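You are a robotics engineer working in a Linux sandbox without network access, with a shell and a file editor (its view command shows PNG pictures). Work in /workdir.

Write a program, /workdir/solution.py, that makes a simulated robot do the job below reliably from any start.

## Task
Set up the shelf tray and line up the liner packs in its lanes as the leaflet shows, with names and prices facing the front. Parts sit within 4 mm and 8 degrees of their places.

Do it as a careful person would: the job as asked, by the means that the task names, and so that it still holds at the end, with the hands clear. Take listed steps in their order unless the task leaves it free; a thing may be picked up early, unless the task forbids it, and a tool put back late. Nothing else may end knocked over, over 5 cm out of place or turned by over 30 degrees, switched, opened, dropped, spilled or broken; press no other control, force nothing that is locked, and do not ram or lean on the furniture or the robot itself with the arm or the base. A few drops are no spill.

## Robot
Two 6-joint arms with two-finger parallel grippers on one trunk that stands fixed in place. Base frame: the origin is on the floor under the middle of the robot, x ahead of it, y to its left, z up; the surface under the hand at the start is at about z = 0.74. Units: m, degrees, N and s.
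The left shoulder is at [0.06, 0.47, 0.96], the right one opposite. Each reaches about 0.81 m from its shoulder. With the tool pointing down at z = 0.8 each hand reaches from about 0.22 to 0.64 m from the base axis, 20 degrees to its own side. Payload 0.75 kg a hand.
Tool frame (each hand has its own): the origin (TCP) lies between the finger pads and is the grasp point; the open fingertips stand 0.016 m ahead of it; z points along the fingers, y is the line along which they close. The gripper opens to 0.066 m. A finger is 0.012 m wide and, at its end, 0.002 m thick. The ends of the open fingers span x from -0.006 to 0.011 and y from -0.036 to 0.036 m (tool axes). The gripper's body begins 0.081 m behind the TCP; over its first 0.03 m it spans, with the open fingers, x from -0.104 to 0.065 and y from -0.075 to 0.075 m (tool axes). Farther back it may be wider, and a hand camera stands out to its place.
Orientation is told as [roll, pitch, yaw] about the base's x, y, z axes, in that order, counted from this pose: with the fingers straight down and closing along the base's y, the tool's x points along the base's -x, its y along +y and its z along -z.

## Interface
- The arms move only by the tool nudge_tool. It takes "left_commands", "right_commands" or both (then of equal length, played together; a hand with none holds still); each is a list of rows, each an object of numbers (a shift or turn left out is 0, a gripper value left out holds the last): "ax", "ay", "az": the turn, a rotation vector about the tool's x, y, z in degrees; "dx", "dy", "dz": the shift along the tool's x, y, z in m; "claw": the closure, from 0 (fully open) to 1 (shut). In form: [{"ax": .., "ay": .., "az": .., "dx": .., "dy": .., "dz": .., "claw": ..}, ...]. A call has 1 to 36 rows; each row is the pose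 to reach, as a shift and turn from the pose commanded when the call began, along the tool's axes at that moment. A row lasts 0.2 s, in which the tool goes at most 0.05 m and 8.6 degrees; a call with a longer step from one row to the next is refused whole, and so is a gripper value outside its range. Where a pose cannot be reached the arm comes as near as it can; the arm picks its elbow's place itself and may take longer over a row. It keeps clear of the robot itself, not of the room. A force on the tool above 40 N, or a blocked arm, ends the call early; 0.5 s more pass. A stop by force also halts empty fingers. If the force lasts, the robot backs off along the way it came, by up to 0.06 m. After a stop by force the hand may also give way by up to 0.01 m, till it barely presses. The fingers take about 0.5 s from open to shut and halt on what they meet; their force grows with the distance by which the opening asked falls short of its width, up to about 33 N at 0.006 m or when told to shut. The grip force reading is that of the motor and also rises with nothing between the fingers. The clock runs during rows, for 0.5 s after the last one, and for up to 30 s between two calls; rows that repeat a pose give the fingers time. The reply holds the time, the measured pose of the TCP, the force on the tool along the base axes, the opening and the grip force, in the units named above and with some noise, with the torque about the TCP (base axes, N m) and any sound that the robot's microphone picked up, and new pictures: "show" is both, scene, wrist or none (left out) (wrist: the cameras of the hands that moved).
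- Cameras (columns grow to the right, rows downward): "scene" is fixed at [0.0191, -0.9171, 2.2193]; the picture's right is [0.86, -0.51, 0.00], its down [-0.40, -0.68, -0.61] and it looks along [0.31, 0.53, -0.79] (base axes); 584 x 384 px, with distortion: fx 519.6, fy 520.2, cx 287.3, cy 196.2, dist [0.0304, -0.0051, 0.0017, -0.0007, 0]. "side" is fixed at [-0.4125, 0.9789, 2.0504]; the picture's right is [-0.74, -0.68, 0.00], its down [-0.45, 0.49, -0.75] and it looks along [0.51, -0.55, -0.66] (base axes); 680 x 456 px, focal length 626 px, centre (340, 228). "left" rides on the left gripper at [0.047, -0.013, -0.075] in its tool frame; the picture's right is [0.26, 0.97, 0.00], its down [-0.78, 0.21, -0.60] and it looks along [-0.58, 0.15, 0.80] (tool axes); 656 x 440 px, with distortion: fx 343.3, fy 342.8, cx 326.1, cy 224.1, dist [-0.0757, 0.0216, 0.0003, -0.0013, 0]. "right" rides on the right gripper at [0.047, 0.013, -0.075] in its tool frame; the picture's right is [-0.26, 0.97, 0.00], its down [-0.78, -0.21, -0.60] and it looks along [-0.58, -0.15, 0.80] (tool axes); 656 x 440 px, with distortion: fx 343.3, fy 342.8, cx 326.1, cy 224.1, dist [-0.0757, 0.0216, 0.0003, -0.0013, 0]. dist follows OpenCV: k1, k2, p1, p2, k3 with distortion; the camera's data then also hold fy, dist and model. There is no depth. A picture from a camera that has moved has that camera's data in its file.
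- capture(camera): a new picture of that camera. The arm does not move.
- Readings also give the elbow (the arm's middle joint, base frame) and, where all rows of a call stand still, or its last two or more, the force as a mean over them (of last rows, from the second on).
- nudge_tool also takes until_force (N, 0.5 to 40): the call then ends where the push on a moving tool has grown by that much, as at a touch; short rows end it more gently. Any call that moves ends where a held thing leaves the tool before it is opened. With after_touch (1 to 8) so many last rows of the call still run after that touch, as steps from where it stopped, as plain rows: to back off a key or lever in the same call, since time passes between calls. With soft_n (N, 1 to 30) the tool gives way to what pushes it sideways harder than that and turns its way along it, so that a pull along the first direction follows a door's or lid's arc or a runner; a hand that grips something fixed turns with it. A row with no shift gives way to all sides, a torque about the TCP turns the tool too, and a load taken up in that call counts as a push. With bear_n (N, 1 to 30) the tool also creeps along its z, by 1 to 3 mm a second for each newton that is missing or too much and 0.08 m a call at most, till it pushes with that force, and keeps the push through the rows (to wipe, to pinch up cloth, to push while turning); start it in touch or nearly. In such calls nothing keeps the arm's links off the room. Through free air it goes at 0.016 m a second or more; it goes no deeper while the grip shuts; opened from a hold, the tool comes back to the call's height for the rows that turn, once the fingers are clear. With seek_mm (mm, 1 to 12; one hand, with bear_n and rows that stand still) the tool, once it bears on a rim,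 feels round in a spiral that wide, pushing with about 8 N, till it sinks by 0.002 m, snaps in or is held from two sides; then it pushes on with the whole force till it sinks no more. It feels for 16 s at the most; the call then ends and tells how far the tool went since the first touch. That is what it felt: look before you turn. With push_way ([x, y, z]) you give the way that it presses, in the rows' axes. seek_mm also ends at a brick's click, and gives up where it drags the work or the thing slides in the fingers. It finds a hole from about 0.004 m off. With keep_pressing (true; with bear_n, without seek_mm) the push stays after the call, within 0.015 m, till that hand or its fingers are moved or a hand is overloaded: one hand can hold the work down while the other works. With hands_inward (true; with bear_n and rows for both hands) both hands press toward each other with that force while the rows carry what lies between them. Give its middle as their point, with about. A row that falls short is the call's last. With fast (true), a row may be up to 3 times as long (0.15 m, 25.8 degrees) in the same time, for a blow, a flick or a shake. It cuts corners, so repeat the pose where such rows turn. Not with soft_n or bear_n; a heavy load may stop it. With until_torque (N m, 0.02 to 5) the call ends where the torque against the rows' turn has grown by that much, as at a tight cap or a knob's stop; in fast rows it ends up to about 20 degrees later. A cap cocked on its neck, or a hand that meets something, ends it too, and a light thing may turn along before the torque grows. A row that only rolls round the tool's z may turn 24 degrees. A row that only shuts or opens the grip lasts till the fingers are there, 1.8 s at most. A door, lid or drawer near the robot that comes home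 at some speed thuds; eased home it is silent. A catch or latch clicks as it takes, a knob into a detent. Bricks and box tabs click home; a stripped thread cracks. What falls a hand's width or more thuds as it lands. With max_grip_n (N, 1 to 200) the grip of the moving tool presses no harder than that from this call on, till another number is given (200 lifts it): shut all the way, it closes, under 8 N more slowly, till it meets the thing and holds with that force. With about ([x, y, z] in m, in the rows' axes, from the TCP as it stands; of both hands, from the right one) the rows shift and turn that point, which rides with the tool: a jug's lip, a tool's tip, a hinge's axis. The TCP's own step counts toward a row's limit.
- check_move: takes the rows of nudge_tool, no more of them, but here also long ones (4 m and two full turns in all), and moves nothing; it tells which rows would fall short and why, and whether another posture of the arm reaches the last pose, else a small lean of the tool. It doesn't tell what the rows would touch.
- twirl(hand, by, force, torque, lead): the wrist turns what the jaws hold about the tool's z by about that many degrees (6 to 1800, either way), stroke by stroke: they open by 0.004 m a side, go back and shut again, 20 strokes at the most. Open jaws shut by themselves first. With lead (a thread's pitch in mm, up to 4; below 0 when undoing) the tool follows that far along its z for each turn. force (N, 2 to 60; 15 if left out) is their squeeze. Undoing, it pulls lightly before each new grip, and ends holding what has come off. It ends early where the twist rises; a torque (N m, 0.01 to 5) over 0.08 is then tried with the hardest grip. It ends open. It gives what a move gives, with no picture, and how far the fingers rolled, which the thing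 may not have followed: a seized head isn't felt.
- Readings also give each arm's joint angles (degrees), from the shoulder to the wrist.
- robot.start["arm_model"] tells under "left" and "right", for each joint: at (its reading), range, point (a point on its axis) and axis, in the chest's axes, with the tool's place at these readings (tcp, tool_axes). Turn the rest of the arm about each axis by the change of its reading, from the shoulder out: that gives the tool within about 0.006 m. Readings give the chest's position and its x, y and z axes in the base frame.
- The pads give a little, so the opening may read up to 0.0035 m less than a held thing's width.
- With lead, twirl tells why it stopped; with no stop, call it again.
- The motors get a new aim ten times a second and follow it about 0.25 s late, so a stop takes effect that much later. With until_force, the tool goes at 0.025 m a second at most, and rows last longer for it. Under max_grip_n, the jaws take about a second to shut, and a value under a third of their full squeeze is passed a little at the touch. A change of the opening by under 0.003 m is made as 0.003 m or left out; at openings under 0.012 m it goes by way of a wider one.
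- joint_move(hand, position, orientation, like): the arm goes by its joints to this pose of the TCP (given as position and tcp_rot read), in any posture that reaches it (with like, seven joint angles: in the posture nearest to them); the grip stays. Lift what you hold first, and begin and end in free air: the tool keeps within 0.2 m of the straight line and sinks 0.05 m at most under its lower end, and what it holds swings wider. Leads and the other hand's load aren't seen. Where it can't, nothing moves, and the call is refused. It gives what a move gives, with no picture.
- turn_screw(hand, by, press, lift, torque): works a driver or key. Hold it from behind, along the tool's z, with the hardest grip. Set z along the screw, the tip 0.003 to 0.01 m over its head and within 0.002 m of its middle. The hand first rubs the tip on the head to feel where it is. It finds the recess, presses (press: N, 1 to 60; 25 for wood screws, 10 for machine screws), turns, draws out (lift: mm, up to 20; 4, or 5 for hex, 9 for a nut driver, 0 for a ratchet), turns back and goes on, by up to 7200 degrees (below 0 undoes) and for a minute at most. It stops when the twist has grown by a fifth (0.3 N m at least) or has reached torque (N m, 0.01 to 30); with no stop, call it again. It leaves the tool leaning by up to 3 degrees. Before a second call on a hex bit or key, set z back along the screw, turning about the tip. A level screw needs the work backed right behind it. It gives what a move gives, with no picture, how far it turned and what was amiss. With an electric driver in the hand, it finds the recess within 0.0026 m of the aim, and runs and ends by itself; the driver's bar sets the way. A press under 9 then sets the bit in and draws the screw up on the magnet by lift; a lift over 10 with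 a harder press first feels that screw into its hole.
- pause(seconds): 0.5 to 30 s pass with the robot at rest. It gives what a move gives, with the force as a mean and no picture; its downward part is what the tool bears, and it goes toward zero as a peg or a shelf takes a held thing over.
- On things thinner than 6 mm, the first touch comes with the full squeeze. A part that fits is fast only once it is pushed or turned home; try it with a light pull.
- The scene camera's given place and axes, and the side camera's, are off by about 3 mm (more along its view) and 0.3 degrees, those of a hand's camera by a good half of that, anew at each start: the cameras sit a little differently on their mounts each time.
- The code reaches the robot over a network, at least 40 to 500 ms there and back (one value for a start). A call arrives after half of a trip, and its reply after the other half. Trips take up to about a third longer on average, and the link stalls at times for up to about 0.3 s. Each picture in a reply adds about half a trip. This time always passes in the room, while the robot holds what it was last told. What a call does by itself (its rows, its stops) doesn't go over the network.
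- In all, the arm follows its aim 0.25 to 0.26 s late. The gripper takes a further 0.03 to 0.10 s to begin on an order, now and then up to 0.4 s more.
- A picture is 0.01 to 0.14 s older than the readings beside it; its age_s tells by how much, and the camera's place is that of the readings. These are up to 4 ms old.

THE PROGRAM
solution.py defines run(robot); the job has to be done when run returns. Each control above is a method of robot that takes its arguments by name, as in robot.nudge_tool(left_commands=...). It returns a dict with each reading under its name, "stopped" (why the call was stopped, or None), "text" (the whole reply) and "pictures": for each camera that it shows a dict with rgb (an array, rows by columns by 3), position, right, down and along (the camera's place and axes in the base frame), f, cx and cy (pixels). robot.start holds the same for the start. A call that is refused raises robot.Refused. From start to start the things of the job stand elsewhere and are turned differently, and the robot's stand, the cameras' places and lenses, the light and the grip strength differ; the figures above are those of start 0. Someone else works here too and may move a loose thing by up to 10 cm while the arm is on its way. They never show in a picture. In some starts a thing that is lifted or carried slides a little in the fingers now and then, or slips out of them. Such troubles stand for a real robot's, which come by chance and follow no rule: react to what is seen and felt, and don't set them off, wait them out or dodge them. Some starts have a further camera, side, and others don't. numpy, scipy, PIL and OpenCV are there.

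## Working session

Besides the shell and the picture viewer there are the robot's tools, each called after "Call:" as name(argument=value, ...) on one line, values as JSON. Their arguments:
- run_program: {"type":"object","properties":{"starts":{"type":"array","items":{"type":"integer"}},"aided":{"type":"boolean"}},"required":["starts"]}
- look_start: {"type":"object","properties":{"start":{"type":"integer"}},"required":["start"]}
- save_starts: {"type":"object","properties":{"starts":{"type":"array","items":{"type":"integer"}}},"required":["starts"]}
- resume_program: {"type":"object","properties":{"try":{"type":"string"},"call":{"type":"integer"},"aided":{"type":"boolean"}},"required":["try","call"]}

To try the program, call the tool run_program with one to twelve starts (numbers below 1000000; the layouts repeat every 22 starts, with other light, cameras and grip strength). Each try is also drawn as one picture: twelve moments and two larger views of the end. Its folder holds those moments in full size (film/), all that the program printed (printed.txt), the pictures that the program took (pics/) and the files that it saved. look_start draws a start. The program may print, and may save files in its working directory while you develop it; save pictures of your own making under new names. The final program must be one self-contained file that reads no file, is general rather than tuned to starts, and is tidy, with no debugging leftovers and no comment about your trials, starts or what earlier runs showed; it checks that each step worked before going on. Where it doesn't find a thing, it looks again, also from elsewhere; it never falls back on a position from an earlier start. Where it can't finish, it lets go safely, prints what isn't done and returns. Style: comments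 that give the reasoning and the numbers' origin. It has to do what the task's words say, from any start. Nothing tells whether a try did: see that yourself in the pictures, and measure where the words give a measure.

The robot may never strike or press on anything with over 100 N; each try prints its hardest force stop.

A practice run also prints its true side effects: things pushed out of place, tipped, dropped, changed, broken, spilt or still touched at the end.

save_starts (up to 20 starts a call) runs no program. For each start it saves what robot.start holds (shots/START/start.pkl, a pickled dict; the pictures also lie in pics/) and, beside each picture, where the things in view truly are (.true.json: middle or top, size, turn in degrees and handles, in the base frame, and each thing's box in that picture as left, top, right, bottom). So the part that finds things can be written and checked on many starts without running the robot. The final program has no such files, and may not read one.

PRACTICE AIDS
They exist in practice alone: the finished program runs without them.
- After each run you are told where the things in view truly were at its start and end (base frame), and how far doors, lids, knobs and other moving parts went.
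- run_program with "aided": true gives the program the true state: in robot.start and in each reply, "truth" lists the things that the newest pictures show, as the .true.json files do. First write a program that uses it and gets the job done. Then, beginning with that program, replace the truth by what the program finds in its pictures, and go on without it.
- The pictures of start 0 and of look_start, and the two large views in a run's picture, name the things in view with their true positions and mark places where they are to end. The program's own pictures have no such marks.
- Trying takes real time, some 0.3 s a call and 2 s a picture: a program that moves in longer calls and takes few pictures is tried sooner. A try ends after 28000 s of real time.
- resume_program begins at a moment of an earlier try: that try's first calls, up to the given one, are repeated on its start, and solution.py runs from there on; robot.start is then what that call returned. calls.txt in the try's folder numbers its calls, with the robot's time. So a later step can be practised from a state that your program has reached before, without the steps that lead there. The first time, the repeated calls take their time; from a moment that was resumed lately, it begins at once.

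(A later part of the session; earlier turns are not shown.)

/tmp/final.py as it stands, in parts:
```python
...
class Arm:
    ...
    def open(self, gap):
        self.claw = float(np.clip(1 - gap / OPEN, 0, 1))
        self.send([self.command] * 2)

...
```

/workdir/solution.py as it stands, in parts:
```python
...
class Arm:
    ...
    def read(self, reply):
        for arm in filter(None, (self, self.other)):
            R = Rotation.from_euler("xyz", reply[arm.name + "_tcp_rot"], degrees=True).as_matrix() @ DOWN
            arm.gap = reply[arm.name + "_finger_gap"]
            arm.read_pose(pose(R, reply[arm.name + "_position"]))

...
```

```bash
cd /workdir && sed -n 1,480p src/g_job.py
```

```text
# ---------------------------------------------------------------- grips and places

PULL = 122 * MM         # brings the back slot within reach and leaves the tray's middle 45 mm inside the mat's edge
# The space over the mat and round it in which loose parts may stand, seen or not.
CROWD = Shape([(box((-270, 175), (-530, 530), (0, 66)), "film")], 1.0)
IN_STAND = spread((3, 2, 0.2), (2, 0.1, 1))
# A plate in the tray stands on its floor, in the slot or 6 mm beside it, or else has an end up on a rail.
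ON_FLOOR, ON_RAIL = spread((2, 3, 0.5), (4, 0.2, 0.7)), spread((2, 2, 5), (4, 4, 0.7))
# How far the fingers reach down a part: 20 mm as a rule, so that it stays in them if it slides a little. They are
# wedges, 2 mm thick plus 0.44 of the depth, and have 8 mm between packs, 14 behind the fence and 12 behind a ticket.
DEPTHS = {"back plate": 24 * MM, "fence": 14 * MM, "plain ticket": 14 * MM, "rose ticket": 14 * MM}
SHALLOW = 9 * MM
# How far below its place a part is aimed; the soft arm presses with about 1 N for each mm.
PRESS = {"back plate": 7 * MM, "divider": 7 * MM, "plain pack": 1.5 * MM, "rose pack": 1.5 * MM}
# How far the fingers open to let go: 4 mm at the crowded front, and 3 more for a pack, which springs back by that.
RELEASE = {"back plate": 11 * MM, "divider": 11 * MM, "plain pack": 6 * MM, "rose pack": 6 * MM}
STOP, ASIDE = 5, 8          # the costs of setting a part down on its way and of moving a neighbour, as for awkward grips
SPREAD = 34 * MM        # the fingers' opening for pushing a pack: on its flat front, and clear of the dividers
SNUG = 1.2 * MM         # not worth a push
BEYOND = 1.1 * MM       # a push is aimed past the place: the pack gives, and lags when the tray is pushed back
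FIRM, GENTLE = 200, 15      # N: the full squeeze for plates; less for the soft packs


def grip(point, tilt, lean=0, flip=0):
    """The tool with its fingertips at a point, closing along y; tilt turns it about y, lean about x."""
    return pose(turn(Y, tilt) @ turn(X, lean) @ turn(Z, flip) @ DOWN, point) @ shift(*-TIP)


def grips(part, shallow=False):
    """Ways to take a part by its faces, with their costs.

    The hand tilts along the part, and holds a plate off centre, where the reach needs it. For a pack that is out
    of reach otherwise, the hand also leans across it. A fallen pack is taken near its middle, from any side and
    across either of the two sizes that the hand spans, so that tilting the hand rolls it over.
    """
    if part.rest():
        found = [shift(z=part.height / 2) @ pose(R) @ grip((0, 0, 0), tilt, 0, flip) @ shift(z=-8 * MM)
                 for R, tilt, flip in itertools.product(RESTS[:2], range(0, 360, 5), (0, 180))]
        return np.array(found), np.zeros(len(found))
    depth = SHALLOW if shallow else DEPTHS.get(part.kind, 20 * MM)
    offsets = (-0.4, -0.3, -0.15, 0, 0.15, 0.3, 0.4) if part.length > 0.1 else (0,)
    leans = (0, -15, 15, -25, 25) if part.is_pack and not shallow else (0,)
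    found = []
    for offset, tilt, lean, flip in itertools.product(offsets, range(-60, 61, 6), leans, (0, 180)):
        height = part.height - depth - part.thickness / 2 * np.sin(abs(lean) * DEG)
        found.append((grip((offset * part.length, 0, height), tilt, lean, flip), 8 * offset ** 2 + abs(lean) / 4))
    return [np.array(column) for column in zip(*found)]


def pushers(pack):
    """Ways to set both fingertips against a pack's front, halfway up; tilted, so that the wedges stay off it."""
    return np.array([flat(0, -pack.thickness / 2 - 4.5 * MM, pack.height / 2, 90) @ grip((0, 0, 0), -tilt, 0, flip)
                     for flip, least in ((0, 24), (180, 12)) for tilt in range(least, 41, 4)])


def draggers(pack, yaws=range(-40, 41, 20)):
    """Ways to set both fingertips, side by side, on the domed face of a pack that is up. At yaw 0, from its front."""
    R = RESTS[pack.rest()]
    top = shift(z=pack.height / 2) @ pose(R.T) @ shift(z=np.abs(R[2]) @ pack.size / 2 + 3 * MM)
    return np.array([top @ flat(0, 0, 0, 90 + yaw) @ grip((0, 0, 0), -tilt, 0, flip)
                     for yaw, tilt, flip in itertools.product(yaws, range(0, 49, 8), (0, 180))])


class Place(Frame):
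    """Where a part belongs in the tray, and the part that is meant for it."""

    def __init__(self, tray, kind, x, y, yaw=-90):
        super().__init__(flat(x * MM, y * MM, FLOOR * MM, yaw), tray)
        self.kind, self.part = kind, None
        # A pack is set down ahead of its place, where the fingers have room, but 4 mm short of the fence's rail.
        self.entry = shift(y=-min(12, x - PACK_X[-1] + 6) * MM * kind.endswith("pack"))
        # The fence goes in leaning forward, as its slot allows, which keeps the rear finger off the packs.
        if kind == "fence":
            self.entry = pose(turn(X, 6), 3 * MM * Z)

    def poses(self, entry=np.eye(4)):
        """Unprinted plates go in either way round."""
        printed = self.kind.endswith(("pack", "ticket"))
        return [self.world() @ entry @ flat(0, 0, 0, yaw) for yaw in ((0,) if printed else (0, 180))]

    def offset(self, part):
        """Shift and turn from the place to a part, at the height of its middle."""
        up = shift(z=part.height / 2)
        return min((difference(T @ up, part.world() @ up) for T in self.poses()), key=lambda x: abs(x[5]))

    def filled(self, shift_mm=3.4, turn_deg=7):
        """Inside the 4 mm and 8 degrees asked for by what a picture may err."""
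        if self.part is None:
            return False
        x = self.offset(self.part)
        # A plate has to be in at both ends: on a rail an end stands 12 mm high, and beside one 6 mm to the side.
        raised, swung = np.abs(x[4:]) * self.part.length / 2
        return (np.linalg.norm(x[:2]) < shift_mm * MM and np.linalg.norm(x[3:]) < turn_deg * DEG
                and x[2] + raised < 5 * MM and (self.part.is_pack or swung < 2 * MM))

    def nearly_filled(self):
        """Whether a pack stands so near that it is lined up rather than lifted anew."""
        return self.kind.endswith("pack") and self.filled(25, 15)


def leaflet_steps(tray):
    """The places in the leaflet's order. Lanes fill from the back; the plain one is on the robot's left."""
    places = [Place(tray, "back plate", BACK_X, 0)]
    places += [Place(tray, "divider", (BACK_X + FENCE_X) / 2, y, 0) for y in (LANE, 0, -LANE)]
    lanes = (("plain", LANE / 2), ("rose", -LANE / 2))
    places += [Place(tray, name + " pack", x, y) for name, y in lanes for x in PACK_X]
    places += [Place(tray, "fence", FENCE_X, 0)]
    return places + [Place(tray, name + " ticket", TICKET_X, y) for name, y in lanes]


# Camera orientations to choose from: every direction from 42 degrees up, and every roll about it.
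AIM = unit(np.array([0, -0.17, 1]))     # the clearest part of the picture, just above the fingertips
SIGHTS = np.array([turn(Z, azimuth) @ turn(Y, 90 + elevation) @ turn(Z, roll) @ turn(X, -9.6)
                   for azimuth in range(0, 360, 20) for elevation in (84, 70, 56, 42) for roll in range(0, 360, 30)])


# ---------------------------------------------------------------- the job

class Job:
    def __init__(self, robot):
        self.robot = robot
        self.arms = [Arm(robot, "left"), Arm(robot, "right")]
        self.arms[0].other, self.arms[1].other = self.arms[::-1]
        self.tray = Frame(np.eye(4), None, tray_shape())
        self.mat = Frame(np.eye(4), self.tray, mat_shape())
        self.crowd = Frame(np.eye(4), self.mat, CROWD)
        self.parts, self.places = [], leaflet_steps(self.tray)
        self.home = None            # where the tray stood
        self.lost_at = None         # where a part was last known before it went missing
        self.searched = False       # whether it has been looked for since
        self.unseen = None          # a part that was let go and hasn't been measured since

    def things(self, but=None):
        """Everything that stands on the table."""
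        held = [arm.held for arm in self.arms]
        return [self.tray, self.mat] + [p for p in self.parts if p is not but and p not in held]

    def scene(self, arm):
        """Everything that an arm's camera may have in view."""
        return [self.tray, self.mat] + self.parts + arm.other.limbs()[:7]

    # ------------------------------------------------------------ going about

    def path(self, arm, goal):
        """A clear way in joint space: straight if possible, else bowed up and back by shoulder and elbow."""
        things, other = self.things() + [self.crowd], arm.other.limbs()

        def room(q):
            limbs = arm.limbs(q)
            return min(clearance(limbs, things, 12 * MM), clearance(limbs, other, 42 * MM) - 30 * MM)

        needed = min(room(arm.q), room(goal)) - 2 * MM
        for bow in ((0, 0), (-3, 0), (-6, 0), (-10, 0), (-15, 10), (-30, 25), (-45, 35), (-65, 45)):
            u = np.linspace(0, 1, int(max(np.abs(goal - arm.q).max() / 5, -bow[0] / 2)) + 3)[1:, None]
            u = (1 - np.cos(np.pi * u)) / 4 + u / 2         # eases in and out
            path = arm.q + (goal - arm.q) * u + np.sin(np.pi * u) * np.r_[0, bow, 0, 0, 0]
            path[:-1] = np.clip(path[:-1], LOW - 4, HIGH + 4)
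            if all(room(q) >= needed for q in path[:-1]):
                return path
        return None

    def travel(self, arm, goal):
        """Takes an arm over the parts to these joint angles. Ends early if what it holds slips out."""
        arm.rise()
        for _ in range(4):
            if not arm.command_known:
                arm.jump(arm.q - play(arm.side, arm.q)[0])
            path = self.path(arm, goal)
            if path is None and not self.parked(arm.other):
                self.park(arm.other)
                path = self.path(arm, goal)
            if path is None:
                break
            if arm.follow(path) or self.dropped(arm):
                return
        raise Stuck(f"the {arm.name} arm finds no way")

    def rest(self, arm):
        return solve(arm.side, pose(DOWN, (0.3, 0.5 * arm.side, 1.03)))

    def parked(self, arm):
        return np.abs(arm.q - self.rest(arm)).max() < 6

    def park(self, arm):
        if not self.parked(arm):
            self.travel(arm, self.rest(arm))

    def dropped(self, arm):
        """Notes it if the held part has left the fingers."""
        told = "left the tool" in (arm.stop or "")
        lost = arm.held is not None and (told or not arm.grips(arm.held.span(inv(arm.held.T))))
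        if lost:
            self.forget(arm.held)
        return lost

    def forget(self, part):
        self.lost_at, self.searched = np.r_[part.world()[:2, 3], MAT_TOP + 35 * MM], False
        self.parts.remove(part)
        for place in self.places:
            if place.part is part:
                place.part = None
        for arm in self.arms:
            if arm.held is part:
                arm.held = None

    # ------------------------------------------------------------ looking

    def viewpoint(self, arm, points, distance, dislike, avoid=(), keep_off=()):
        """Joint angles from which the camera sees most of the points; dislike rates the directions of sight."""
        rotations, farther = np.tile(SIGHTS, (3, 1, 1)), np.repeat((0, 0.3, 0.7), len(SIGHTS))
        sights = rotations @ AIM
        eyes = points.mean(0) - sights * distance * (1 + farther[:, None])
        tools = np.tile(np.eye(4), (len(eyes), 1, 1))
        tools[:, :3, :3], tools[:, :3, 3] = rotations, eyes
        tools = tools @ inv(arm.mount)
        cost = arm.strain(tools) + dislike(sights) + 1.4 * farther + np.abs(solve(arm.side, tools) - arm.q).max(1) / 300
        for eye in avoid:
            cost += 2 * np.exp(-((eyes - eye) ** 2).sum(1) / 0.07 ** 2)
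        rotations, eyes, tools, cost = (a[cost < np.inf] for a in (rotations, eyes, tools, cost))
        other = arm.other.limbs()[:7] + list(keep_off)
        seen = arm.lens.shows(arm.lens.pixels((points - eyes[:, None]) @ rotations))
        for k, point in enumerate(points):
            seen[:, k] &= cast(self.parts + other, point, eyes - point)[0] > 1
        for k in np.argsort(cost + 4 * (1 - seen.mean(1))):
            q = arm.joints(tools[k])
            limbs = arm.limbs(q)
            if (clearance(limbs, other + arm.other.limbs()[7:], 0.06) >= 0.06
                    and clearance(limbs, self.things() + [self.crowd], 0.03) >= 0.03):
                return q
        raise Stuck(f"the {arm.name} camera finds no viewpoint")

    def look(self, arm, *aim, **limits):
        if arm.claw:
            arm.open_to(OPEN)
        self.travel(arm, self.viewpoint(arm, *aim, **limits))
        return arm.view()

    def tray_points(self):
        """Places on the tray's rim and rails, whose outlines tell where it is."""
        return apply(self.tray.T, np.r_[box((-140, -70, 0, 70, 140), (-102, 102), (FLOOR,)),
                                        box((-140, -100, 120), (-50, 0, 50), (RAIL_TOP,))])

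    def locate_tray(self):
        """A first estimate from whichever camera shows the tray. From here on it defines where things are."""
        def fixed_camera_finds_it():
            cameras = [camera for camera in ("scene", "side") if camera in self.robot.start["pictures"]]
            views = (View(self.robot.capture(camera=camera)["pictures"][camera]) for camera in cameras)
            return any(find_tray(view, self.tray, self.things()) for view in views)

        for arm in self.arms:
            arm.jump(self.rest(arm))
        if fixed_camera_finds_it():
            return
        # An arm at rest may be in a fixed camera's way, so each is first moved inward. Only then do the hands look
        # along the table, as their cameras are still up to 6 degrees off.
        for y, arm in itertools.product((0.15, -0.05, -0.1, 0, 0.1), self.arms):
            arm.jump(solve(arm.side, pose(DOWN, (0.32, y * arm.side, 1.05))))
            found = fixed_camera_finds_it() if y > 0.1 else find_tray(arm.view(), self.tray, self.things(), tilt=4)
            arm.jump(self.rest(arm))
            if found:
                return
        raise Stuck("the tray isn't to be seen")

    def calibrate(self, arm):
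        """The readings are off by up to 12 mm and 6 degrees; pictures of the tray from varied postures mend that."""
        self.park(arm.other)
        used, eyes = 0, []
        for batch in range(3):
            shots = []
            for k in range(6 if batch else 8):
                # Round the arm's side of the tray, steeply and flatly in turn.
                way = turn(Z, -arm.side * (0, 75, 30, 110)[k % 4]) @ turn(Y, (45, 80, 62)[k % 3]) @ X
                self.travel(arm, self.viewpoint(arm, self.tray_points(), 0.25, lambda s: 8 * (1 - s @ way), avoid=eyes))
                shots.append((arm.picture(), arm.q))
                eyes.append(apply(arm.tool.T, arm.mount[:3, 3]))
            if used or arm.fit_mount([picture for picture, _ in shots]):
                used += sum(arm.learn(*shot, self.tray, self.scene(arm)) for shot in shots)
            if used >= 6:
                return
        raise Stuck(f"the {arm.name} camera doesn't make out the tray")

    def see_tray(self, view, arm):
        """Measures the tray. The farther off it is sought, the better the fit has to be, as its rails repeat."""
        expected, scene = self.tray.T, self.scene(arm)
        align_tray(view, self.tray, self.mat, scene[2:])
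        for mm, degrees, least in ((1, 0.3, 0.62), (5, 1.5, 0.68), (40, 5, 0.76)):
            if Fit(view, [self.tray], scene, self.tray, spread((mm, mm, 0.4), (0.1, 0.1, degrees)), least).good:
                return True
        self.tray.T = expected
        return False

    def base_under(self, T):
        return self.tray if np.abs(apply(inv(self.tray.T), T[:3, 3])[:2] / (0.146, 0.102)).max() < 1 else self.mat

    def measure(self, view, arm, part):
        """Moves a part to where a picture shows it. Returns whether it is there."""
        scene, in_tray = self.scene(arm), self.base_under(part.world()) is self.tray
        if part.is_pack and part is arm.held:       # its print tells where its top is, but hardly how it is tilted
            return not part.rest() and fit_print(view, part, scene, spread((2, 0.05, 2), 0.02)) > 0
        if part is arm.other.held:
            return self.measure_held(view, scene, part)
        part.level(support(scene, part.middle())[0])
        if part.is_pack and part.rest():
            return match_pack(view, part, scene, 10 * MM, 0.3)
        if part.is_pack:
            return fit_print(view, part, scene, ON_MAT) > 0
        if in_tray:
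            return any(Fit(view, [part], scene, part, prior).good for prior in (ON_FLOOR, ON_RAIL))
        # Both faces of a ticket have the same outline, so the close look before the grip has to show the price.
        ticket = part.kind.endswith("ticket")
        return Fit(view, [part], scene, part, IN_STAND).good and (not ticket or shows_price(view, part))

    def measure_held(self, view, scene, plate):
        """A held plate can slide along the fingers and swing about the line between them."""
        for k in range(4):
            start = plate.T
            x, y, z = apply(inv(pose(start[:3, :3], TIP - 4 * MM * Z)), start[:3, 3])
            lever = np.eye(6)
            lever[:3, 3:] = [[0, z, -y], [-z, 0, x], [y, -x, 0]]
            for slide, swing in ((2, 2), (6, 10)):
                plate.T = start
                fit = Fit(view, [plate], scene, plate, lever @ spread((slide, 1.2, slide), (1.2, swing, 0.5)) @ lever.T)
                # In an oblique view a long slide looks much like a shift across the fingers, which can't be.
                if fit.good and abs(fit.moved[1]) < 2.5 * MM:
                    break
            if not fit.good or np.linalg.norm(fit.moved[:3]) < 2 * MM:      # else the prior may have held it back
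                break
        return k > 0 or fit.good

    def views_of(self, arm, part, keep_off=()):
        """Pictures of a part from up to three viewpoints that suit it; with the tray, if it is in or over that."""
        heights = (1,) if part.is_pack else (0.3, 1)
        marks = box((-0.5, -0.4, -0.2, 0, 0.2, 0.4, 0.5), (-0.4, 0.4), heights) * part.size / MM
        points, distance, eyes = apply(part.world(), marks), 0.18 + part.length / 3, []
        in_tray = self.base_under(part.world()) is self.tray
        if in_tray:
            points, distance = np.r_[points, self.tray_points()], max(distance + 0.03, 0.26)

        def dislike(sights):
            # Packs from above. Until the fence is in the way, the tray's front shows truest from behind, where the
            # lit bevels of its rails don't pass for its floor.
            if part.is_pack:
                behind = in_tray and not self.places[-3].part
                return (25 if part.rest() else 4) * (1 + sights[:, 2]) + 2 * behind * np.maximum(sights[:, 0], 0)
            # Plates obliquely, so that both face and line show: tickets from their printed side, and dividers in
            # the tray from the arm's own, so that the two cameras see opposite faces.
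            across = sights @ part.world()[:3, 1]
            if part.kind == "divider" and in_tray:
                across = -arm.side * sights[:, 1]
            elif not part.kind.endswith("ticket"):
                across = np.abs(across)
            return 16 * (across - 0.45) ** 2 + 4 * (sights[:, 2] + 0.75) ** 2

        for _ in range(3):
            view = self.look(arm, points, distance, dislike, avoid=eyes, keep_off=keep_off)
            eyes.append(view.eye())
            yield view

    def check(self, arm, part, views=(), place=None):
        """Measures a part in these views or in new ones. A part that is in none of them is forgotten.

        A part in the tray is measured against the tray in the same picture, so that the arm's errors drop out.
        As one picture can err, it counts as off a given place only if all views say so.
        """
        expected, found = part.T, None
        for view in itertools.chain(views, self.views_of(arm, part)):
            sure = part.parent is not self.tray or self.see_tray(view, arm)
            if (sure or found is None) and self.measure(view, arm, part):
                found = part.T
                if sure and (place is None or place.filled()):
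                    break
            part.T = expected
        self.unseen = None
        if found is None:
            self.forget(part)
            return False
        part.T = found
        return True

    def missing(self):
        return [kind for kind in KINDS if sum(p.kind == kind for p in self.parts) < sum(p.kind == kind for p in self.places)]

    def survey(self):
        """Looks over the mat and the table round it until all parts are known; first where one went missing."""
        beside = [(x, y * side) for x, y in ((10, 250), (60, 320), (-70, 300), (60, 200)) for side in (1, -1)]
        around = [(x, y) for x in (-200, -50, 100) for y in (-440, -300, -150, 0, 150, 300, 440)]
        spots = [apply(self.mat.world(), np.array([x, y, 35]) * MM) for x, y in beside + around]
        if self.lost_at is not None:
            spots = [self.lost_at] * 2 + sorted(spots, key=lambda s: np.linalg.norm(s - self.lost_at))
        # Things on the table match a pack's face by up to 0.4 and a pack's bare end by as little, so the first
        # round for packs takes only what is sure.
        for packs, least in ((True, 0.45), (True, 0.33), (False, None)):
            eyes = []
            for k in range(len(spots)):
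                wanted = [kind for kind in self.missing() if kind.endswith("pack") == packs]
                if not wanted:
                    break
                alike = [p.middle() for p in self.parts if p.is_pack == packs]
                if k == len(beside) and alike and self.lost_at is None:     # the rest will be near their like
                    spots[k:] = sorted(spots[k:], key=lambda s: np.linalg.norm(s - np.mean(alike, 0)))
                spot = spots[k]
                arm = self.arms[bool(spot[1] < 0)]
                # Packs show best from above; plates obliquely, from the outside and from the robot's side in turn.
                way = -Z if packs else turn(Z, -arm.side * (55, 80, 15)[k // 2 % 3]) @ turn(Y, 56) @ X
                view = self.look(arm, spot + box((-110, 0, 110), (-70, 0, 70), (0,)), 0.25 if packs else 0.3,
                                 lambda sights: 25 * (1 - sights @ way), avoid=eyes)
                eyes.append(view.eye())
                found = (self.new_packs(arm, view, spot, wanted, least) if packs
                         else find_plates(view, self.scene(arm), wanted))
                for part in found:
                    part.put(part.T, self.tray if self.base_under(part.T) is self.tray else None)
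                    self.parts.append(part)
        self.searched = True

    def new_packs(self, arm, view, spot, wanted, least):
        """The packs in a view that aren't known yet. One that went missing may have fallen over."""
        found = [pack for pack in find_packs(view, self.things()[:2])
                 if all(np.linalg.norm((p.middle() - pack.middle())[:2]) > 0.04 for p in self.parts if p.is_pack)]
        if self.lost_at is None:
            return found
        rests = range(2 if found else 5)        # only top and front have the print, and both ends look alike
        hints = (Part(kind, shift(*spot)) for kind in wanted)
        hints = found or [pack for pack in hints if match_pack(view, pack, self.things(), 0.12, 0.27, rests)][:1]
        packs = []
        for pack in hints:      # only a look from right above tells which face is up
            try:
                view = self.look(arm, pack.middle() + box((-45, 45), (-45, 45), (25,)), 0.17, lambda s: 25 * (1 + s[:, 2]))
            except Stuck:       # too far off to be worked with, like the packs that the leaflet pictures
                continue
            scene = self.things() + packs
            if match_pack(view, pack, scene, 0.02, least, rests) or found and fit_print(view, pack, scene, ON_MAT, 0.9):
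                packs.append(pack)
        return packs

    # ------------------------------------------------------------ planning

    def blockers(self, hand, part, T, room=-2 * MM):
        """What is in the way of a hand round a part at T. The fingertips need this room, or may brush a neighbour."""
        found = [thing for thing in self.things(but=part) if clearance(hand[:2], [thing], 2 * MM) <= room
                 or clearance(hand[2:4], [thing], 4 * MM) < 4 * MM or clearance(hand[4:], [thing], 6 * MM) < 6 * MM]
        return found + [part] * int(clearance(hand[4:], [Frame(T, None, part.shape)], 6 * MM) < 6 * MM)

    def hand_at(self, arm, part, T, G):
        """The hand round a part at T, with the least opening that will do; one that leans opens wide."""
        return arm.hand(T @ G, OPEN if abs((T @ G)[2, 1]) > 0.2 else part.span(G) + 3 * MM)

    def effort(self, arm, tools):
        """The cost of working at these tool poses, with the lift from there. An upright hand is best."""
        tilt = np.arccos(np.clip(-tools[..., 2, 2], -1, 1)) / DEG
        grazing = np.maximum(-tools[..., 2, 0], 0)      # with its side of the hand down, the camera sees little
        cost = arm.strain(tools) + arm.strain(shift(z=LIFT) @ tools) + (tilt / 50) ** 2 + 1.5 * grazing
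        return np.where(tilt < 66, cost, np.inf)

    def easiest(self, G, start, goal):
        """The arms and grips that reach a thing at both poses, the easiest first."""
        cost = np.array([self.effort(arm, start @ G) + self.effort(arm, goal @ G) for arm in self.arms])
        order = zip(*np.unravel_index(np.argsort(cost, None), cost.shape))
        return [(self.arms[i], G[k]) for i, k in order if cost[i, k] < np.inf]

    def free(self, part, poses, room, keep_off=()):
        """Those of the poses in which a pack would have that much room to other packs, or a plate to plates."""
        others = [p for p in self.parts if p is not part and p.is_pack == part.is_pack] + list(keep_off)
        return [T for T in poses if clearance([Frame(T, None, part.shape)], others) > room]

    def spots(self, pack, rests=(0,), keep_off=()):
        """Free places for a pack on the left of the mat, where no stands are."""
        grid = itertools.product(range(-120, 61, 45), range(165, 391, 45), range(0, 360, 90), rests)
        poses = [pack.resting(self.mat.world() @ flat(x * MM, y * MM, 0, yaw), rest) for x, y, yaw, rest in grid]
        return self.free(pack, poses, 14 * MM, keep_off)

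    def route(self, part, place, movable):
        """Plans a part's way to its place, with the stops where it may be set down to be taken anew."""
        if part.rest():     # a fallen pack is first stood up on the mat, if need be by way of an end
            return self.plan(part, self.spots(part), self.spots(part, {4, 5, part.rest()}), movable)
        if part.is_pack:
            lanes = [self.tray.T @ flat(-70 * MM, y * MM, FLOOR * MM, -90) for y in (LANE / 2, -LANE / 2)]
            stops = self.free(part, lanes, 5 * MM) + self.spots(part)
        else:
```

```bash
cd /workdir && sed -n 481,960p src/g_job.py
```

```text
            slots = [T for p in self.places if p is not place and KINDS[p.kind][0] == KINDS[part.kind][0] for T in p.poses()]
            stops = self.free(part, slots, 1 * MM)
        return self.plan(part, place.poses(place.entry), stops, movable)

    def plan(self, part, goals, stops, movable):
        """The first leg of the cheapest way to a goal, over at most two stops: (cost, arm, grip, destination).

        Movable packs may be in the hand's way at the start, at the cost of setting them aside.
        """
        G, cost = grips(part)
        poses = [part.world()] + goals + stops
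        effort = np.array([[self.effort(arm, T @ G) + cost / 2 for arm in self.arms] for T in poses])
        checked = set()
        while True:
            # The cost of going on from each pose with no further leg, with one and with two.
            onward = [np.r_[np.inf, np.zeros(len(goals)), np.full(len(stops), np.inf)]]
            for _ in range(2):
                by_grip = (effort + onward[-1][:, None, None]).min(0)
                onward.append(np.minimum(onward[-1], np.r_[np.inf, (effort[1:] + by_grip).min((1, 2)) + STOP]))
            legs, a = [], 0
            while not 0 < a <= len(goals):
                total = effort[a] + effort + onward.pop()[:, None, None]
                b, i, k = np.unravel_index(total.argmin(), total.shape)
                if total[b, i, k] == np.inf:
                    return np.inf, None, None, None
                legs.append((total[b, i, k], a, b, i, k))
                a = b
            # Room for the hand takes long to check, so that is only done along the best way, till one holds.
            new = {(p, k) for _, a, b, _, k in legs for p in (a, b)} - checked
            if not new:
                total, _, b, i, k = legs[0]
                return total, self.arms[i], G[k], poses[b]
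            checked |= new
            for p, k in new:
                hand = self.hand_at(self.arms[0], part, poses[p], G[k])
                found = self.blockers(hand, part, poses[p])
                effort[p, :, k] += sum(ASIDE if p == 0 and thing in movable else np.inf for thing in found)
                packs = [thing for thing in self.parts if thing.is_pack and thing is not part and thing not in found]
                effort[p, :, k] += 0.5 * (2.5 - clearance(hand[:2], packs, 2.5 * MM) / MM)      # a brush shifts a pack

    def next_leg(self, place):
        """The next move toward filling a place: (part, arm, grip, destination). A pack in the way goes first.

        Where a pack had to be dragged free instead, there is none yet.
        """
        loose = [p for p in self.parts if p not in [other.part for other in self.places]]
        choice = [place.part] if place.part else [p for p in loose if p.kind == place.kind]
        if not choice:
            self.searched = False
            raise Stuck(f"no {place.kind} is to be seen")
        movable = [p for p in loose if p.is_pack]
        while True:
            part, (cost, arm, G, goal) = min(((p, self.route(p, place, movable)) for p in choice), key=lambda o: o[1][0])
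            if cost == np.inf:
                if any(self.drag_free(p, loose) for p in choice if p.is_pack):
                    return None
                for doubted in loose:       # it, or a pack that seems in the way, may have been seen wrongly
                    if doubted.is_pack or doubted in choice:
                        self.forget(doubted)
                raise Stuck(f"the {place.kind} is out of reach")
            hand = self.hand_at(arm, part, part.world(), G)
            found = self.blockers(hand, part, part.world())
            if not found:
                place.part = part
                return part, arm, G, goal
            for pack in found:
                cost, arm, G, goal = self.plan(pack, self.spots(pack, {pack.rest()}, hand), [], [])
                if cost < np.inf:
                    return pack, arm, G, goal
            movable = [p for p in movable if p not in found]

    # ------------------------------------------------------------ moving the tray

    def drag_tray(self, goal, handles, squeeze):
        """Slides the tray to a pose with the hand at one of these tool poses (tray frame), watched by the other."""
        start = self.tray.T
        arm, handle = next(((arm, G) for arm, G in self.easiest(handles, start, goal)
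                            if clearance(arm.hand(start @ G, 0.03)[2:], self.things(), 4 * MM) >= 4 * MM), (None, None))
        if arm is None:
            raise Stuck("the tray is out of reach")
        G = handle
        self.park(arm.other)
        arm.open_to(24 * MM if squeeze else OPEN)
        self.travel(arm, arm.joints(shift(z=LIFT) @ start @ G))
        swept = arm.limbs(arm.joints(start @ G)) + arm.limbs(arm.joints(goal @ G))
        self.check_tray(arm.other, swept)
        beside = self.tray.T @ shift(0 if squeeze else -8 * MM) @ G
        arm.settle(shift(z=0.02) @ beside, TIP[None], 1 * MM)
        if arm.settle(beside, TIP[None], 1.5 * MM, pace=8 * MM):
            if squeeze:
                arm.shut(FIRM)
            # The pushing hand can't take back an overshoot, so it covers ever less of what is left, with a look between.
            # The last leg is still 13 mm: over a few millimetres the tray sticks until the soft arm lets it jump.
            for short in (0, 0) if squeeze else (0.06, 0.028, 0.013, 0, 0, 0):
                left = difference(self.tray.T, goal)
                if np.linalg.norm(left[:2]) > 4 * MM if squeeze else left[0] > short + 2.5 * MM:
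                    if not self.drag(arm, goal @ shift(-short), G):
                        break
                    self.check_tray(arm.other, swept, again=True)
                    G = inv(self.tray.T) @ arm.tool.T
                    G[2, 3] = handle[2, 3]
            # Take the strain out of the arm before letting go.
            arm.drag = np.zeros(6)
            arm.send([arm.q - play(arm.side, arm.q)[0]] * 2)
        if squeeze:
            arm.open_to(24 * MM)
        else:
            arm.line(shift(-5 * MM) @ arm.tool.T)
        arm.lift(LIFT)
        self.check_tray(arm.other, swept, again=True)

    def drag(self, arm, goal, G):
        """Leads the tray with the tool at G in it. Its friction holds the soft joints back, which is made up for."""
        start, way = self.tray.T, difference(self.tray.T, goal)
        legs = int(np.linalg.norm(way[:3]) / 0.025) + 1
        for share in np.arange(1, legs + 1) / legs:
            aim = start @ step(way * share) @ G
            if not arm.line(aim, pace=8 * MM, learn=False):
                break
            aim[2, 3] += np.clip(arm.tool.T[2, 3] - aim[2, 3], -3 * MM, 3 * MM)      # else the fingers bear on the mat
            arm.drag += np.clip(0.7 * (arm.q - arm.joints(aim)), -1.5, 1.5)
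        T = arm.tool.T @ inv(G)
        self.tray.T = flat(*T[:2, 3], MAT_TOP, yaw_of(T))
        return not arm.stop

    def check_tray(self, arm, keep_off=(), again=False):
        """Measures the tray from up to three viewpoints; again, first from where the camera is."""
        eyes = []
        for k in range(-again, 3):
            view = arm.view() if k < 0 else self.look(arm, self.tray_points(), 0.27, lambda s: 3 * (1 + s[:, 2]),
                                                      avoid=eyes, keep_off=keep_off)
            if self.see_tray(view, arm):
                return
            eyes.append(view.eye())
        raise Stuck("the tray isn't to be seen")

    def pull_tray(self):
        """No hand reaches the back slot where the tray stands, so it is drawn nearer by the middle divider's rails."""
        goal = self.home @ shift(-PULL)
        handles = np.array([grip((-0.1, 0, 9 * MM), tilt, 0, flip) for tilt in (-16, -22, -28) for flip in (0, 180)])
        for _ in range(3):
            if np.abs(difference(goal, self.tray.T) / (0.008, 0.012, 1, 1, 1, 5 * DEG)).max() < 1:
                return
            self.drag_tray(goal, handles, squeeze=True)
        raise Stuck("the tray doesn't come nearer")

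    def push_tray(self):
        """Both open fingertips against the front rails push the tray back to where it stood, without turning it."""
        handles = np.array([grip((-0.149, 0, 8 * MM), tilt, 0, flip) for tilt in (-4, -8, -12, -16) for flip in (0, 180)])
        for near in (4, 4, 4, 10, 25):      # mm; the parts' places go with the tray, so near is good enough
            if difference(self.home, self.tray.T)[0] > -near * MM:
                return
            self.drag_tray(self.home, handles, squeeze=False)
        raise Stuck("the tray doesn't go back")

    # ------------------------------------------------------------ moving a part

    def grasp(self, arm, part, G):
        """Closes the fingers on a part. Returns whether it is between them; if not, the hand is up again."""
        self.park(arm.other)
        if arm.claw:
            arm.open_to(OPEN)
        # Someone may have moved it meanwhile. From over the grip, the camera sees a pack well but a plate edge on.
        upright_pack = part.is_pack and not part.rest()
        if upright_pack:
            self.travel(arm, arm.joints(shift(z=LIFT) @ part.world() @ G))
        if not (upright_pack and self.measure(arm.view(), arm, part) or self.check(arm, part)):
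            return False
        T, span = part.world() @ G, part.span(G)
        self.travel(arm, arm.joints(shift(z=LIFT) @ T))
        gaps = np.linspace(OPEN, span + 3 * MM, 4) if part.is_pack else (24 * MM, 14 * MM, 8 * MM)
        gap = next((gap for gap in gaps if not self.blockers(arm.hand(T, gap), part, part.world(), 1.5 * MM)), gaps[-1])
        arm.open_to(gap)
        top = apply(part.world(), part.shape.corners)[:, 2].max()
        over = shift(z=top + 10 * MM - apply(T, TIP)[2]) @ T
        there = arm.settle(over, TIP[None], np.clip((gap - span) / 4, 1 * MM, 2 * MM))
        if there and upright_pack and T[2, 0] > -0.35:       # unless the camera's view is grazing
            there = self.measure(arm.view(), arm, part) and np.linalg.norm(difference(T, part.world() @ G)[:3]) < 5 * MM
        there = there and arm.settle(T, TIP[None], 1.5 * MM, pace=8 * MM)
        held = inv(arm.tool.T) @ part.world()
        if there:
            arm.shut(GENTLE if part.is_pack else FIRM)
        if not (there and arm.grips(span)):
            arm.open_to(gap)
            arm.rise()
            if part.rest() or there and part.is_pack:       # it is gone, or lies otherwise than it seemed
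                self.forget(part)
            return False
        # The fingers turn the part's faces square to them and centre it, but tip a pack by only a fifth of their lean.
        face = np.abs(G[:3, 1]).argmax()
        normal = unit(G[face, :3] * (0.8, 1, 0.8))
        held = shift(*TIP) @ pose(turn(np.cross(held[:3, face], normal), 1 / DEG)) @ shift(*-TIP) @ held
        held[1, 3] += (TIP - apply(held, part.height / 2 * Z)) @ normal / normal[1]
        arm.origin = part.world()
        part.T, part.parent, part.shape, arm.held = held, arm.tool, SHAPES[part.kind, False], part
        return True

    def put(self, arm, part, goal):
        """Sets the held part down at a pose in the tray or on the mat, and lets go."""
        base, watcher = self.base_under(goal), arm.other
        goal = Frame(inv(base.world()) @ goal, base)

        def tool(height, aside=(0, 0)):
            return shift(z=height) @ goal.world() @ shift(*aside) @ inv(part.T)

        def watched(views):
            """The other hand's camera measures the tray, and a held plate against it."""
            return any(self.see_tray(view, watcher) and self.measure(view, watcher, part) for view in views)

        # Pressing carries the soft arm outward. That helps a plate over its slot's near edge but jams it on the far one.
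        inward = 1.2 * MM * unit(apply(inv(goal.world()), arm.shoulder)[:2]) * (not part.is_pack)
        low, aside = arm.limbs(arm.joints(tool(0)))[:7], inward
        for attempt in range(6):
            if not (attempt and arm.command_known):     # after a stop by force, the approach begins anew
                self.travel(arm, arm.joints(tool(LIFT)))
            if arm.held is None or self.dropped(arm):
                return
            if part.is_pack:
                view = arm.view()
                if base is self.tray and not self.see_tray(view, arm) and attempt:
                    self.check_tray(watcher, low)
                self.measure(view, arm, part)
                arm.settle(tool(0.07), part.ends(), 1.5 * MM)
            else:
                arm.line(tool(0.035))
                watched(self.views_of(watcher, part, low))
            unpressed = part.T
            if arm.command_known:
                arm.settle(tool(0.017, aside), part.ends(), 0.7 * MM, pace=8 * MM)
            if arm.command_known:
                arm.line(tool(-PRESS.get(part.kind, 4 * MM), aside), pace=4 * MM, learn=False)
            if self.dropped(arm):
                return
            if not part.is_pack:
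                watched([watcher.view()])
            # On a rail a plate would stand 12 mm high, and beside one 6 mm to the side.
            miss = arm.miss(tool(0), part.ends())
            across = miss @ goal.world()[:3, 1] * (not part.is_pack)
            # A pack that stops a little high time and again has slid down in the fingers.
            high = 16 * MM if part.is_pack and attempt > 1 else 7 * MM
            if np.abs(miss[:, 2]).max() < high and np.abs(across).max() < 3 * MM:
                return self.release(arm, part, goal.world())
            if not part.is_pack:        # the next aim is away from the end that stayed high and from the side it slid to
                away = np.clip([(miss[1, 2] - miss[0, 2]) / 12, across.mean() / 3], -0.7 * MM, 0.7 * MM)
                aside = np.clip(aside - away, -2 * MM, 2 * MM)
            arm.line(tool(LIFT if part.is_pack else 0.03))
            part.T = unpressed      # pressing also bends the wrist, which looks like a turn in the fingers
        raise Stuck(f"the {part.kind} doesn't go down")

    def release(self, arm, part, T):
        """Lets go of a part that should now stand at T, and looks where it does."""
        arm.open_to(arm.gap + RELEASE.get(part.kind, 4 * MM))
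        arm.held, self.unseen = None, part
        part.put(T, self.tray if self.base_under(T) is self.tray else None)
        arm.line(shift(z=0.024) @ arm.tool.T, pace=5 * MM, learn=False)
        arm.lift(LIFT - 0.024)
        arm.rise()
        if part.is_pack:
            self.check(arm, part)
            return
        place = next((p for p in self.places if p.part is part), None)
        self.check(arm.other, part, [arm.other.view()], place)
        # A divider has rails only at its ends. One end up on a rail and toward the camera can look as if it were in.
        if part.kind == "divider" and place and place.filled():
            self.park(arm.other)
            self.check(arm, part, place=place)

    def push(self, place, arm, G):
        """Pushes a pack back into its place with both fingertips, which also square it."""
        part, back = place.part, shift(*-7 * MM * place.world()[:3, 1])
        touch = part.world() @ G
        self.park(arm.other)
        # A push can't be taken back. The first one stops well short and tells exactly where the fingers meet the pack.
        for short in (3 * MM, 0, 0):
            if place.offset(part)[1] > -short - SNUG:
                continue
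            aim = place.world() @ shift(place.offset(part)[0], BEYOND - short)
            arm.open_to(SPREAD)
            self.travel(arm, arm.joints(shift(z=LIFT) @ back @ touch))
            arm.line(shift(z=0.04) @ back @ touch)
            if arm.settle(back @ touch, TIP[None], 1.5 * MM, pace=8 * MM):
                arm.line(touch, pace=4 * MM)
                arm.line(aim @ inv(part.world()) @ touch, pace=3 * MM)
                touch = arm.tool.T
                part.put(aim, self.tray)
                arm.line(back @ touch)
            arm.lift(LIFT)
            if not self.check(arm, part):
                return

    def slide(self, part, goal, arm, G):
        """Shifts a pack in the tray by some millimetres, held by its top only: a deeper finger has no room."""
        way, goal = inv(part.world()) @ goal, Frame(inv(self.tray.T) @ goal, self.tray)
        if self.grasp(arm, part, G):
            # The way to go was measured against the tray; where it starts, the hand's own camera tells best.
            aim = goal.world().copy()
            if np.linalg.norm(difference(aim, arm.origin @ way)[:2]) < 5 * MM:
                aim[:2, 3] = (arm.origin @ way)[:2, 3]
            arm.settle(shift(z=1 * MM) @ aim @ inv(part.T), part.ends(), 0.7 * MM, pace=4 * MM)
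            self.release(arm, part, part.world())

    def coax(self, part, goal, arm, G):
        """Drags a hemmed-in pack by pressing on its top with about 8 N. It follows the fingers only roughly."""
        self.park(arm.other)
        arm.open_to(SPREAD)
        self.travel(arm, arm.joints(shift(z=0.03) @ part.world() @ G))
        if arm.settle(shift(z=8 * MM) @ part.world() @ G, TIP[None], 1.5 * MM, pace=8 * MM):
            over = arm.tool.T
            # Pressing carries the soft arm outward, and the pack with it, by 2.5 mm.
            way = difference(over, shift(-2.5 * MM) @ goal @ inv(part.world()) @ over)
            # One path down, across and up, since a new one would start from the reading and so ease the pressure.
            shares = (0, 0, 0, 0, 0.25, 0.5, 0.75, 1, 1, 1, 1, 1)
            depths = (5, 12, 16, 16, 16, 16, 16, 16, 16, 13, 10, 0)
            path = [shift(z=-depth * MM) @ over @ step(way * share) for share, depth in zip(shares, depths)]
            arm.follow(np.array([arm.joints(T) for T in path]), learn=False)
            part.put(part.world() @ step(difference(part.world(), goal) / 2), part.parent)
        arm.rise()
        self.check(arm, part)

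    def way_to(self, part, goal, tools, gap, room, approach=np.eye(4)):
        """The easiest arm and tool pose for moving a part to a goal in which the hand has room, if there is one."""
        T = part.world()
        return next(((arm, G) for arm, G in self.easiest(tools, T, goal)
                     if not self.blockers(arm.hand(approach @ T @ G, gap), part, T, room)), None)

    def drag_free(self, part, loose):
        """Drags a pack that can't be gripped apart from one that it touches, or else nearer. Returns whether it could."""
        def room(pack, T):      # raised, so that the floor under it doesn't count
            raised = Frame(shift(z=10 * MM) @ T, None, pack.shape)
            return clearance([raised], [self.tray] + self.things(but=pack)[2:], 15 * MM)

        def distance(T):        # from the middle of the places where packs are set aside
            return np.linalg.norm(apply(inv(self.mat.world()) @ T, part.height / 2 * Z)[:2] - (-30 * MM, 280 * MM))

        packs = [part] + [p for p in loose if p.is_pack and p is not part and clearance([p], [part]) < 8 * MM]
        # 20 mm make room for a finger. Of equally good ways, the one toward the robot is taken, for the reach.
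        ways = [turn(Z, angle) @ X * 20 * MM for angle in sorted(range(-180, 180, 30), key=abs)[::-1]]
        moves = [(pack, shift(*way) @ pack.world()) for way in ways for pack in packs
                 if support(self.things(), pack.middle() + 1.5 * way) == support(self.things(), pack.middle())]
        apart = [(pack, T) for pack, T in moves if room(pack, T) > room(pack, pack.world()) + 4 * MM]
        nearer = [(pack, T) for pack, T in moves
                  if pack is part and room(pack, T) > 8 * MM and distance(T) < distance(part.world()) - 8 * MM]
        for pack, goal in sorted(apart, key=lambda m: -room(*m)) + sorted(nearer, key=lambda m: distance(m[1])):
            if dragger := self.way_to(pack, goal, draggers(pack, range(0, 360, 10)), SPREAD, 0, shift(z=-3 * MM)):
                self.coax(pack, goal, *dragger)
                return True
        return False

    def line_up(self, place):
        """Brings a pack the last millimetres: sideways in the fingers where they have room, then back by pushing."""
        for enough in (1.8, 2.2, 2.6, 3):       # mm aside; less is asked each time, as every touch is also a risk
            if place.filled(enough + 0.4) or not place.nearly_filled():
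                return
            part = place.part
            aside, behind = place.offset(part)[:2]
            run_up = shift(*-7 * MM * part.world()[:3, 1])
            pusher = self.way_to(part, place.world(), pushers(part), SPREAD, 1.5 * MM, run_up)
            goal = place.world() @ place.entry if pusher else place.world()
            if pusher and abs(aside) < enough * MM and behind < -SNUG:
                self.push(place, *pusher)
            elif holder := self.way_to(part, goal, grips(part, shallow=True)[0], part.thickness + 3 * MM, -1.5 * MM):
                self.slide(part, goal, *holder)
            elif dragger := self.way_to(part, goal, draggers(part), SPREAD, 0, shift(z=-3 * MM)):
                self.coax(part, goal, *dragger)
            for arm in self.arms:       # another try had better be in another pose
                arm.whim += 0.2

    def carry(self, part, arm, G, goal):
        """Picks a part up and sets it down at a pose."""
        goal = inv(self.tray.T) @ goal
        if self.grasp(arm, part, G):
            arm.line(shift(z=0.02) @ arm.tool.T, pace=6 * MM, learn=False)      # slowly out of the stand
            if not self.dropped(arm):
                arm.lift(LIFT - 0.02)
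            if not self.dropped(arm):
                self.put(arm, part, self.tray.T @ goal)
        else:
            for arm in self.arms:       # the next grip had better be another one
                arm.whim += 0.7

    def free_hands(self):
        """After a step that failed: sets down what is held, if need be right below, and lifts the hands."""
        for arm in self.arms:
            if arm.held and not self.dropped(arm):
                try:
                    self.put(arm, arm.held, arm.origin)
                except (Stuck, self.robot.Refused):
                    if arm.held:
                        arm.line(shift(z=MAT_TOP - arm.held.world()[2, 3]) @ arm.tool.T, pace=5 * MM, learn=False)
                        arm.open_to(min(arm.gap + 10 * MM, OPEN))
                        self.forget(arm.held)
            arm.rise()

    def insist(self, action, *arguments):
        """Does a step; if it gets stuck, frees the hands and tries it twice more, in other poses."""
        for whim in (0, 1.5, 4):
            for arm in self.arms:
                arm.whim = whim
            try:
                return action(*arguments)
            except (Stuck, self.robot.Refused) as error:
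                trouble = error
                self.free_hands()
        raise trouble

    def fill(self, place):
        """Brings a part to its place and sees that it sits there."""
        if place.part and place.part is self.unseen:        # the step got stuck after the release, before its look
            self.inspect([place])
        for _ in range(10):
            if place.filled():
                return
            if not self.searched:
                self.survey()
            if not place.nearly_filled() and (leg := self.next_leg(place)):
                self.carry(*leg)
            if place.nearly_filled():
                self.line_up(place)
                if place.filled(6):     # a near miss doesn't hold up the rest; the next look over comes back to it
                    return
        if not place.filled():
            raise Stuck(f"the {place.kind} doesn't come to sit in its place")

    def complete(self, places):
        """Fills places in their order, then looks them over, since a hand may have brushed what was in before."""
        for _ in range(4):
            for place in places:
                self.insist(self.fill, place)
            self.insist(self.inspect, places[4:])       # packs hide and hem in the back plate and the dividers
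            if all(place.filled() for place in places):
                return

    def inspect(self, places):
        """Measures the parts in these places anew."""
        arm = self.arms[bool(self.tray.T[1, 3] < 0)]
        self.park(arm.other)
        self.check_tray(arm)
        for place in places:
            if place.part:
                self.check(arm, place.part, place=place)

    def prepare(self):
        self.locate_tray()
        self.home = self.tray.T
        self.mat.put(self.tray.T @ shift(2 * MM))
        for arm in self.arms:
            self.insist(self.calibrate, arm)
        self.insist(self.survey)

    def assemble(self):
        self.prepare()
        self.insist(self.pull_tray)
        self.complete(self.places[:-3])
        # Going back shifts a pack by up to 1 mm and takes the rear ones out of reach, so a loose fit is mended first.
        loose = [place for place in self.places if place.nearly_filled() and not place.filled(2.7)]
        for place in loose:
            self.insist(self.line_up, place)
        if loose:
            self.complete(self.places[:-3])
        self.insist(self.push_tray)     # by its front rails, while these are still empty
        self.complete(self.places)


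def run(robot):
    job = Job(robot)
    try:
        job.assemble()
    except Exception as trouble:        # whatever the reason, the hands still have to let go safely
        print(f"Not finished: {trouble}.")
    try:
        job.free_hands()
        for arm in job.arms:
            job.park(arm)
    except (Stuck, robot.Refused) as trouble:
        print(f"The hands aren't back at rest: {trouble}.")
    open_places = [place.kind for place in job.places if not place.filled()]
    print(f"Not in place: {', '.join(open_places)}." if open_places else "All parts are in their places.")
```

```bash
cd /workdir && cat src/[a-z]_*.py > solution.py && python3 -c "import ast;ast.parse(open('solution.py').read())" && grep -n "open(\|truth\|dev_run\|import " solution.py && cp solution.py old/solution_057.py && md5sum solution.py
```

```text
9:import itertools
11:import cv2
12:import numpy as np
13:from scipy.optimize import least_squares
14:from scipy.spatial import ConvexHull
15:from scipy.spatial.transform import Rotation
24f4ac0f1b2cf1c13727c2f105ccd715  solution.py
```

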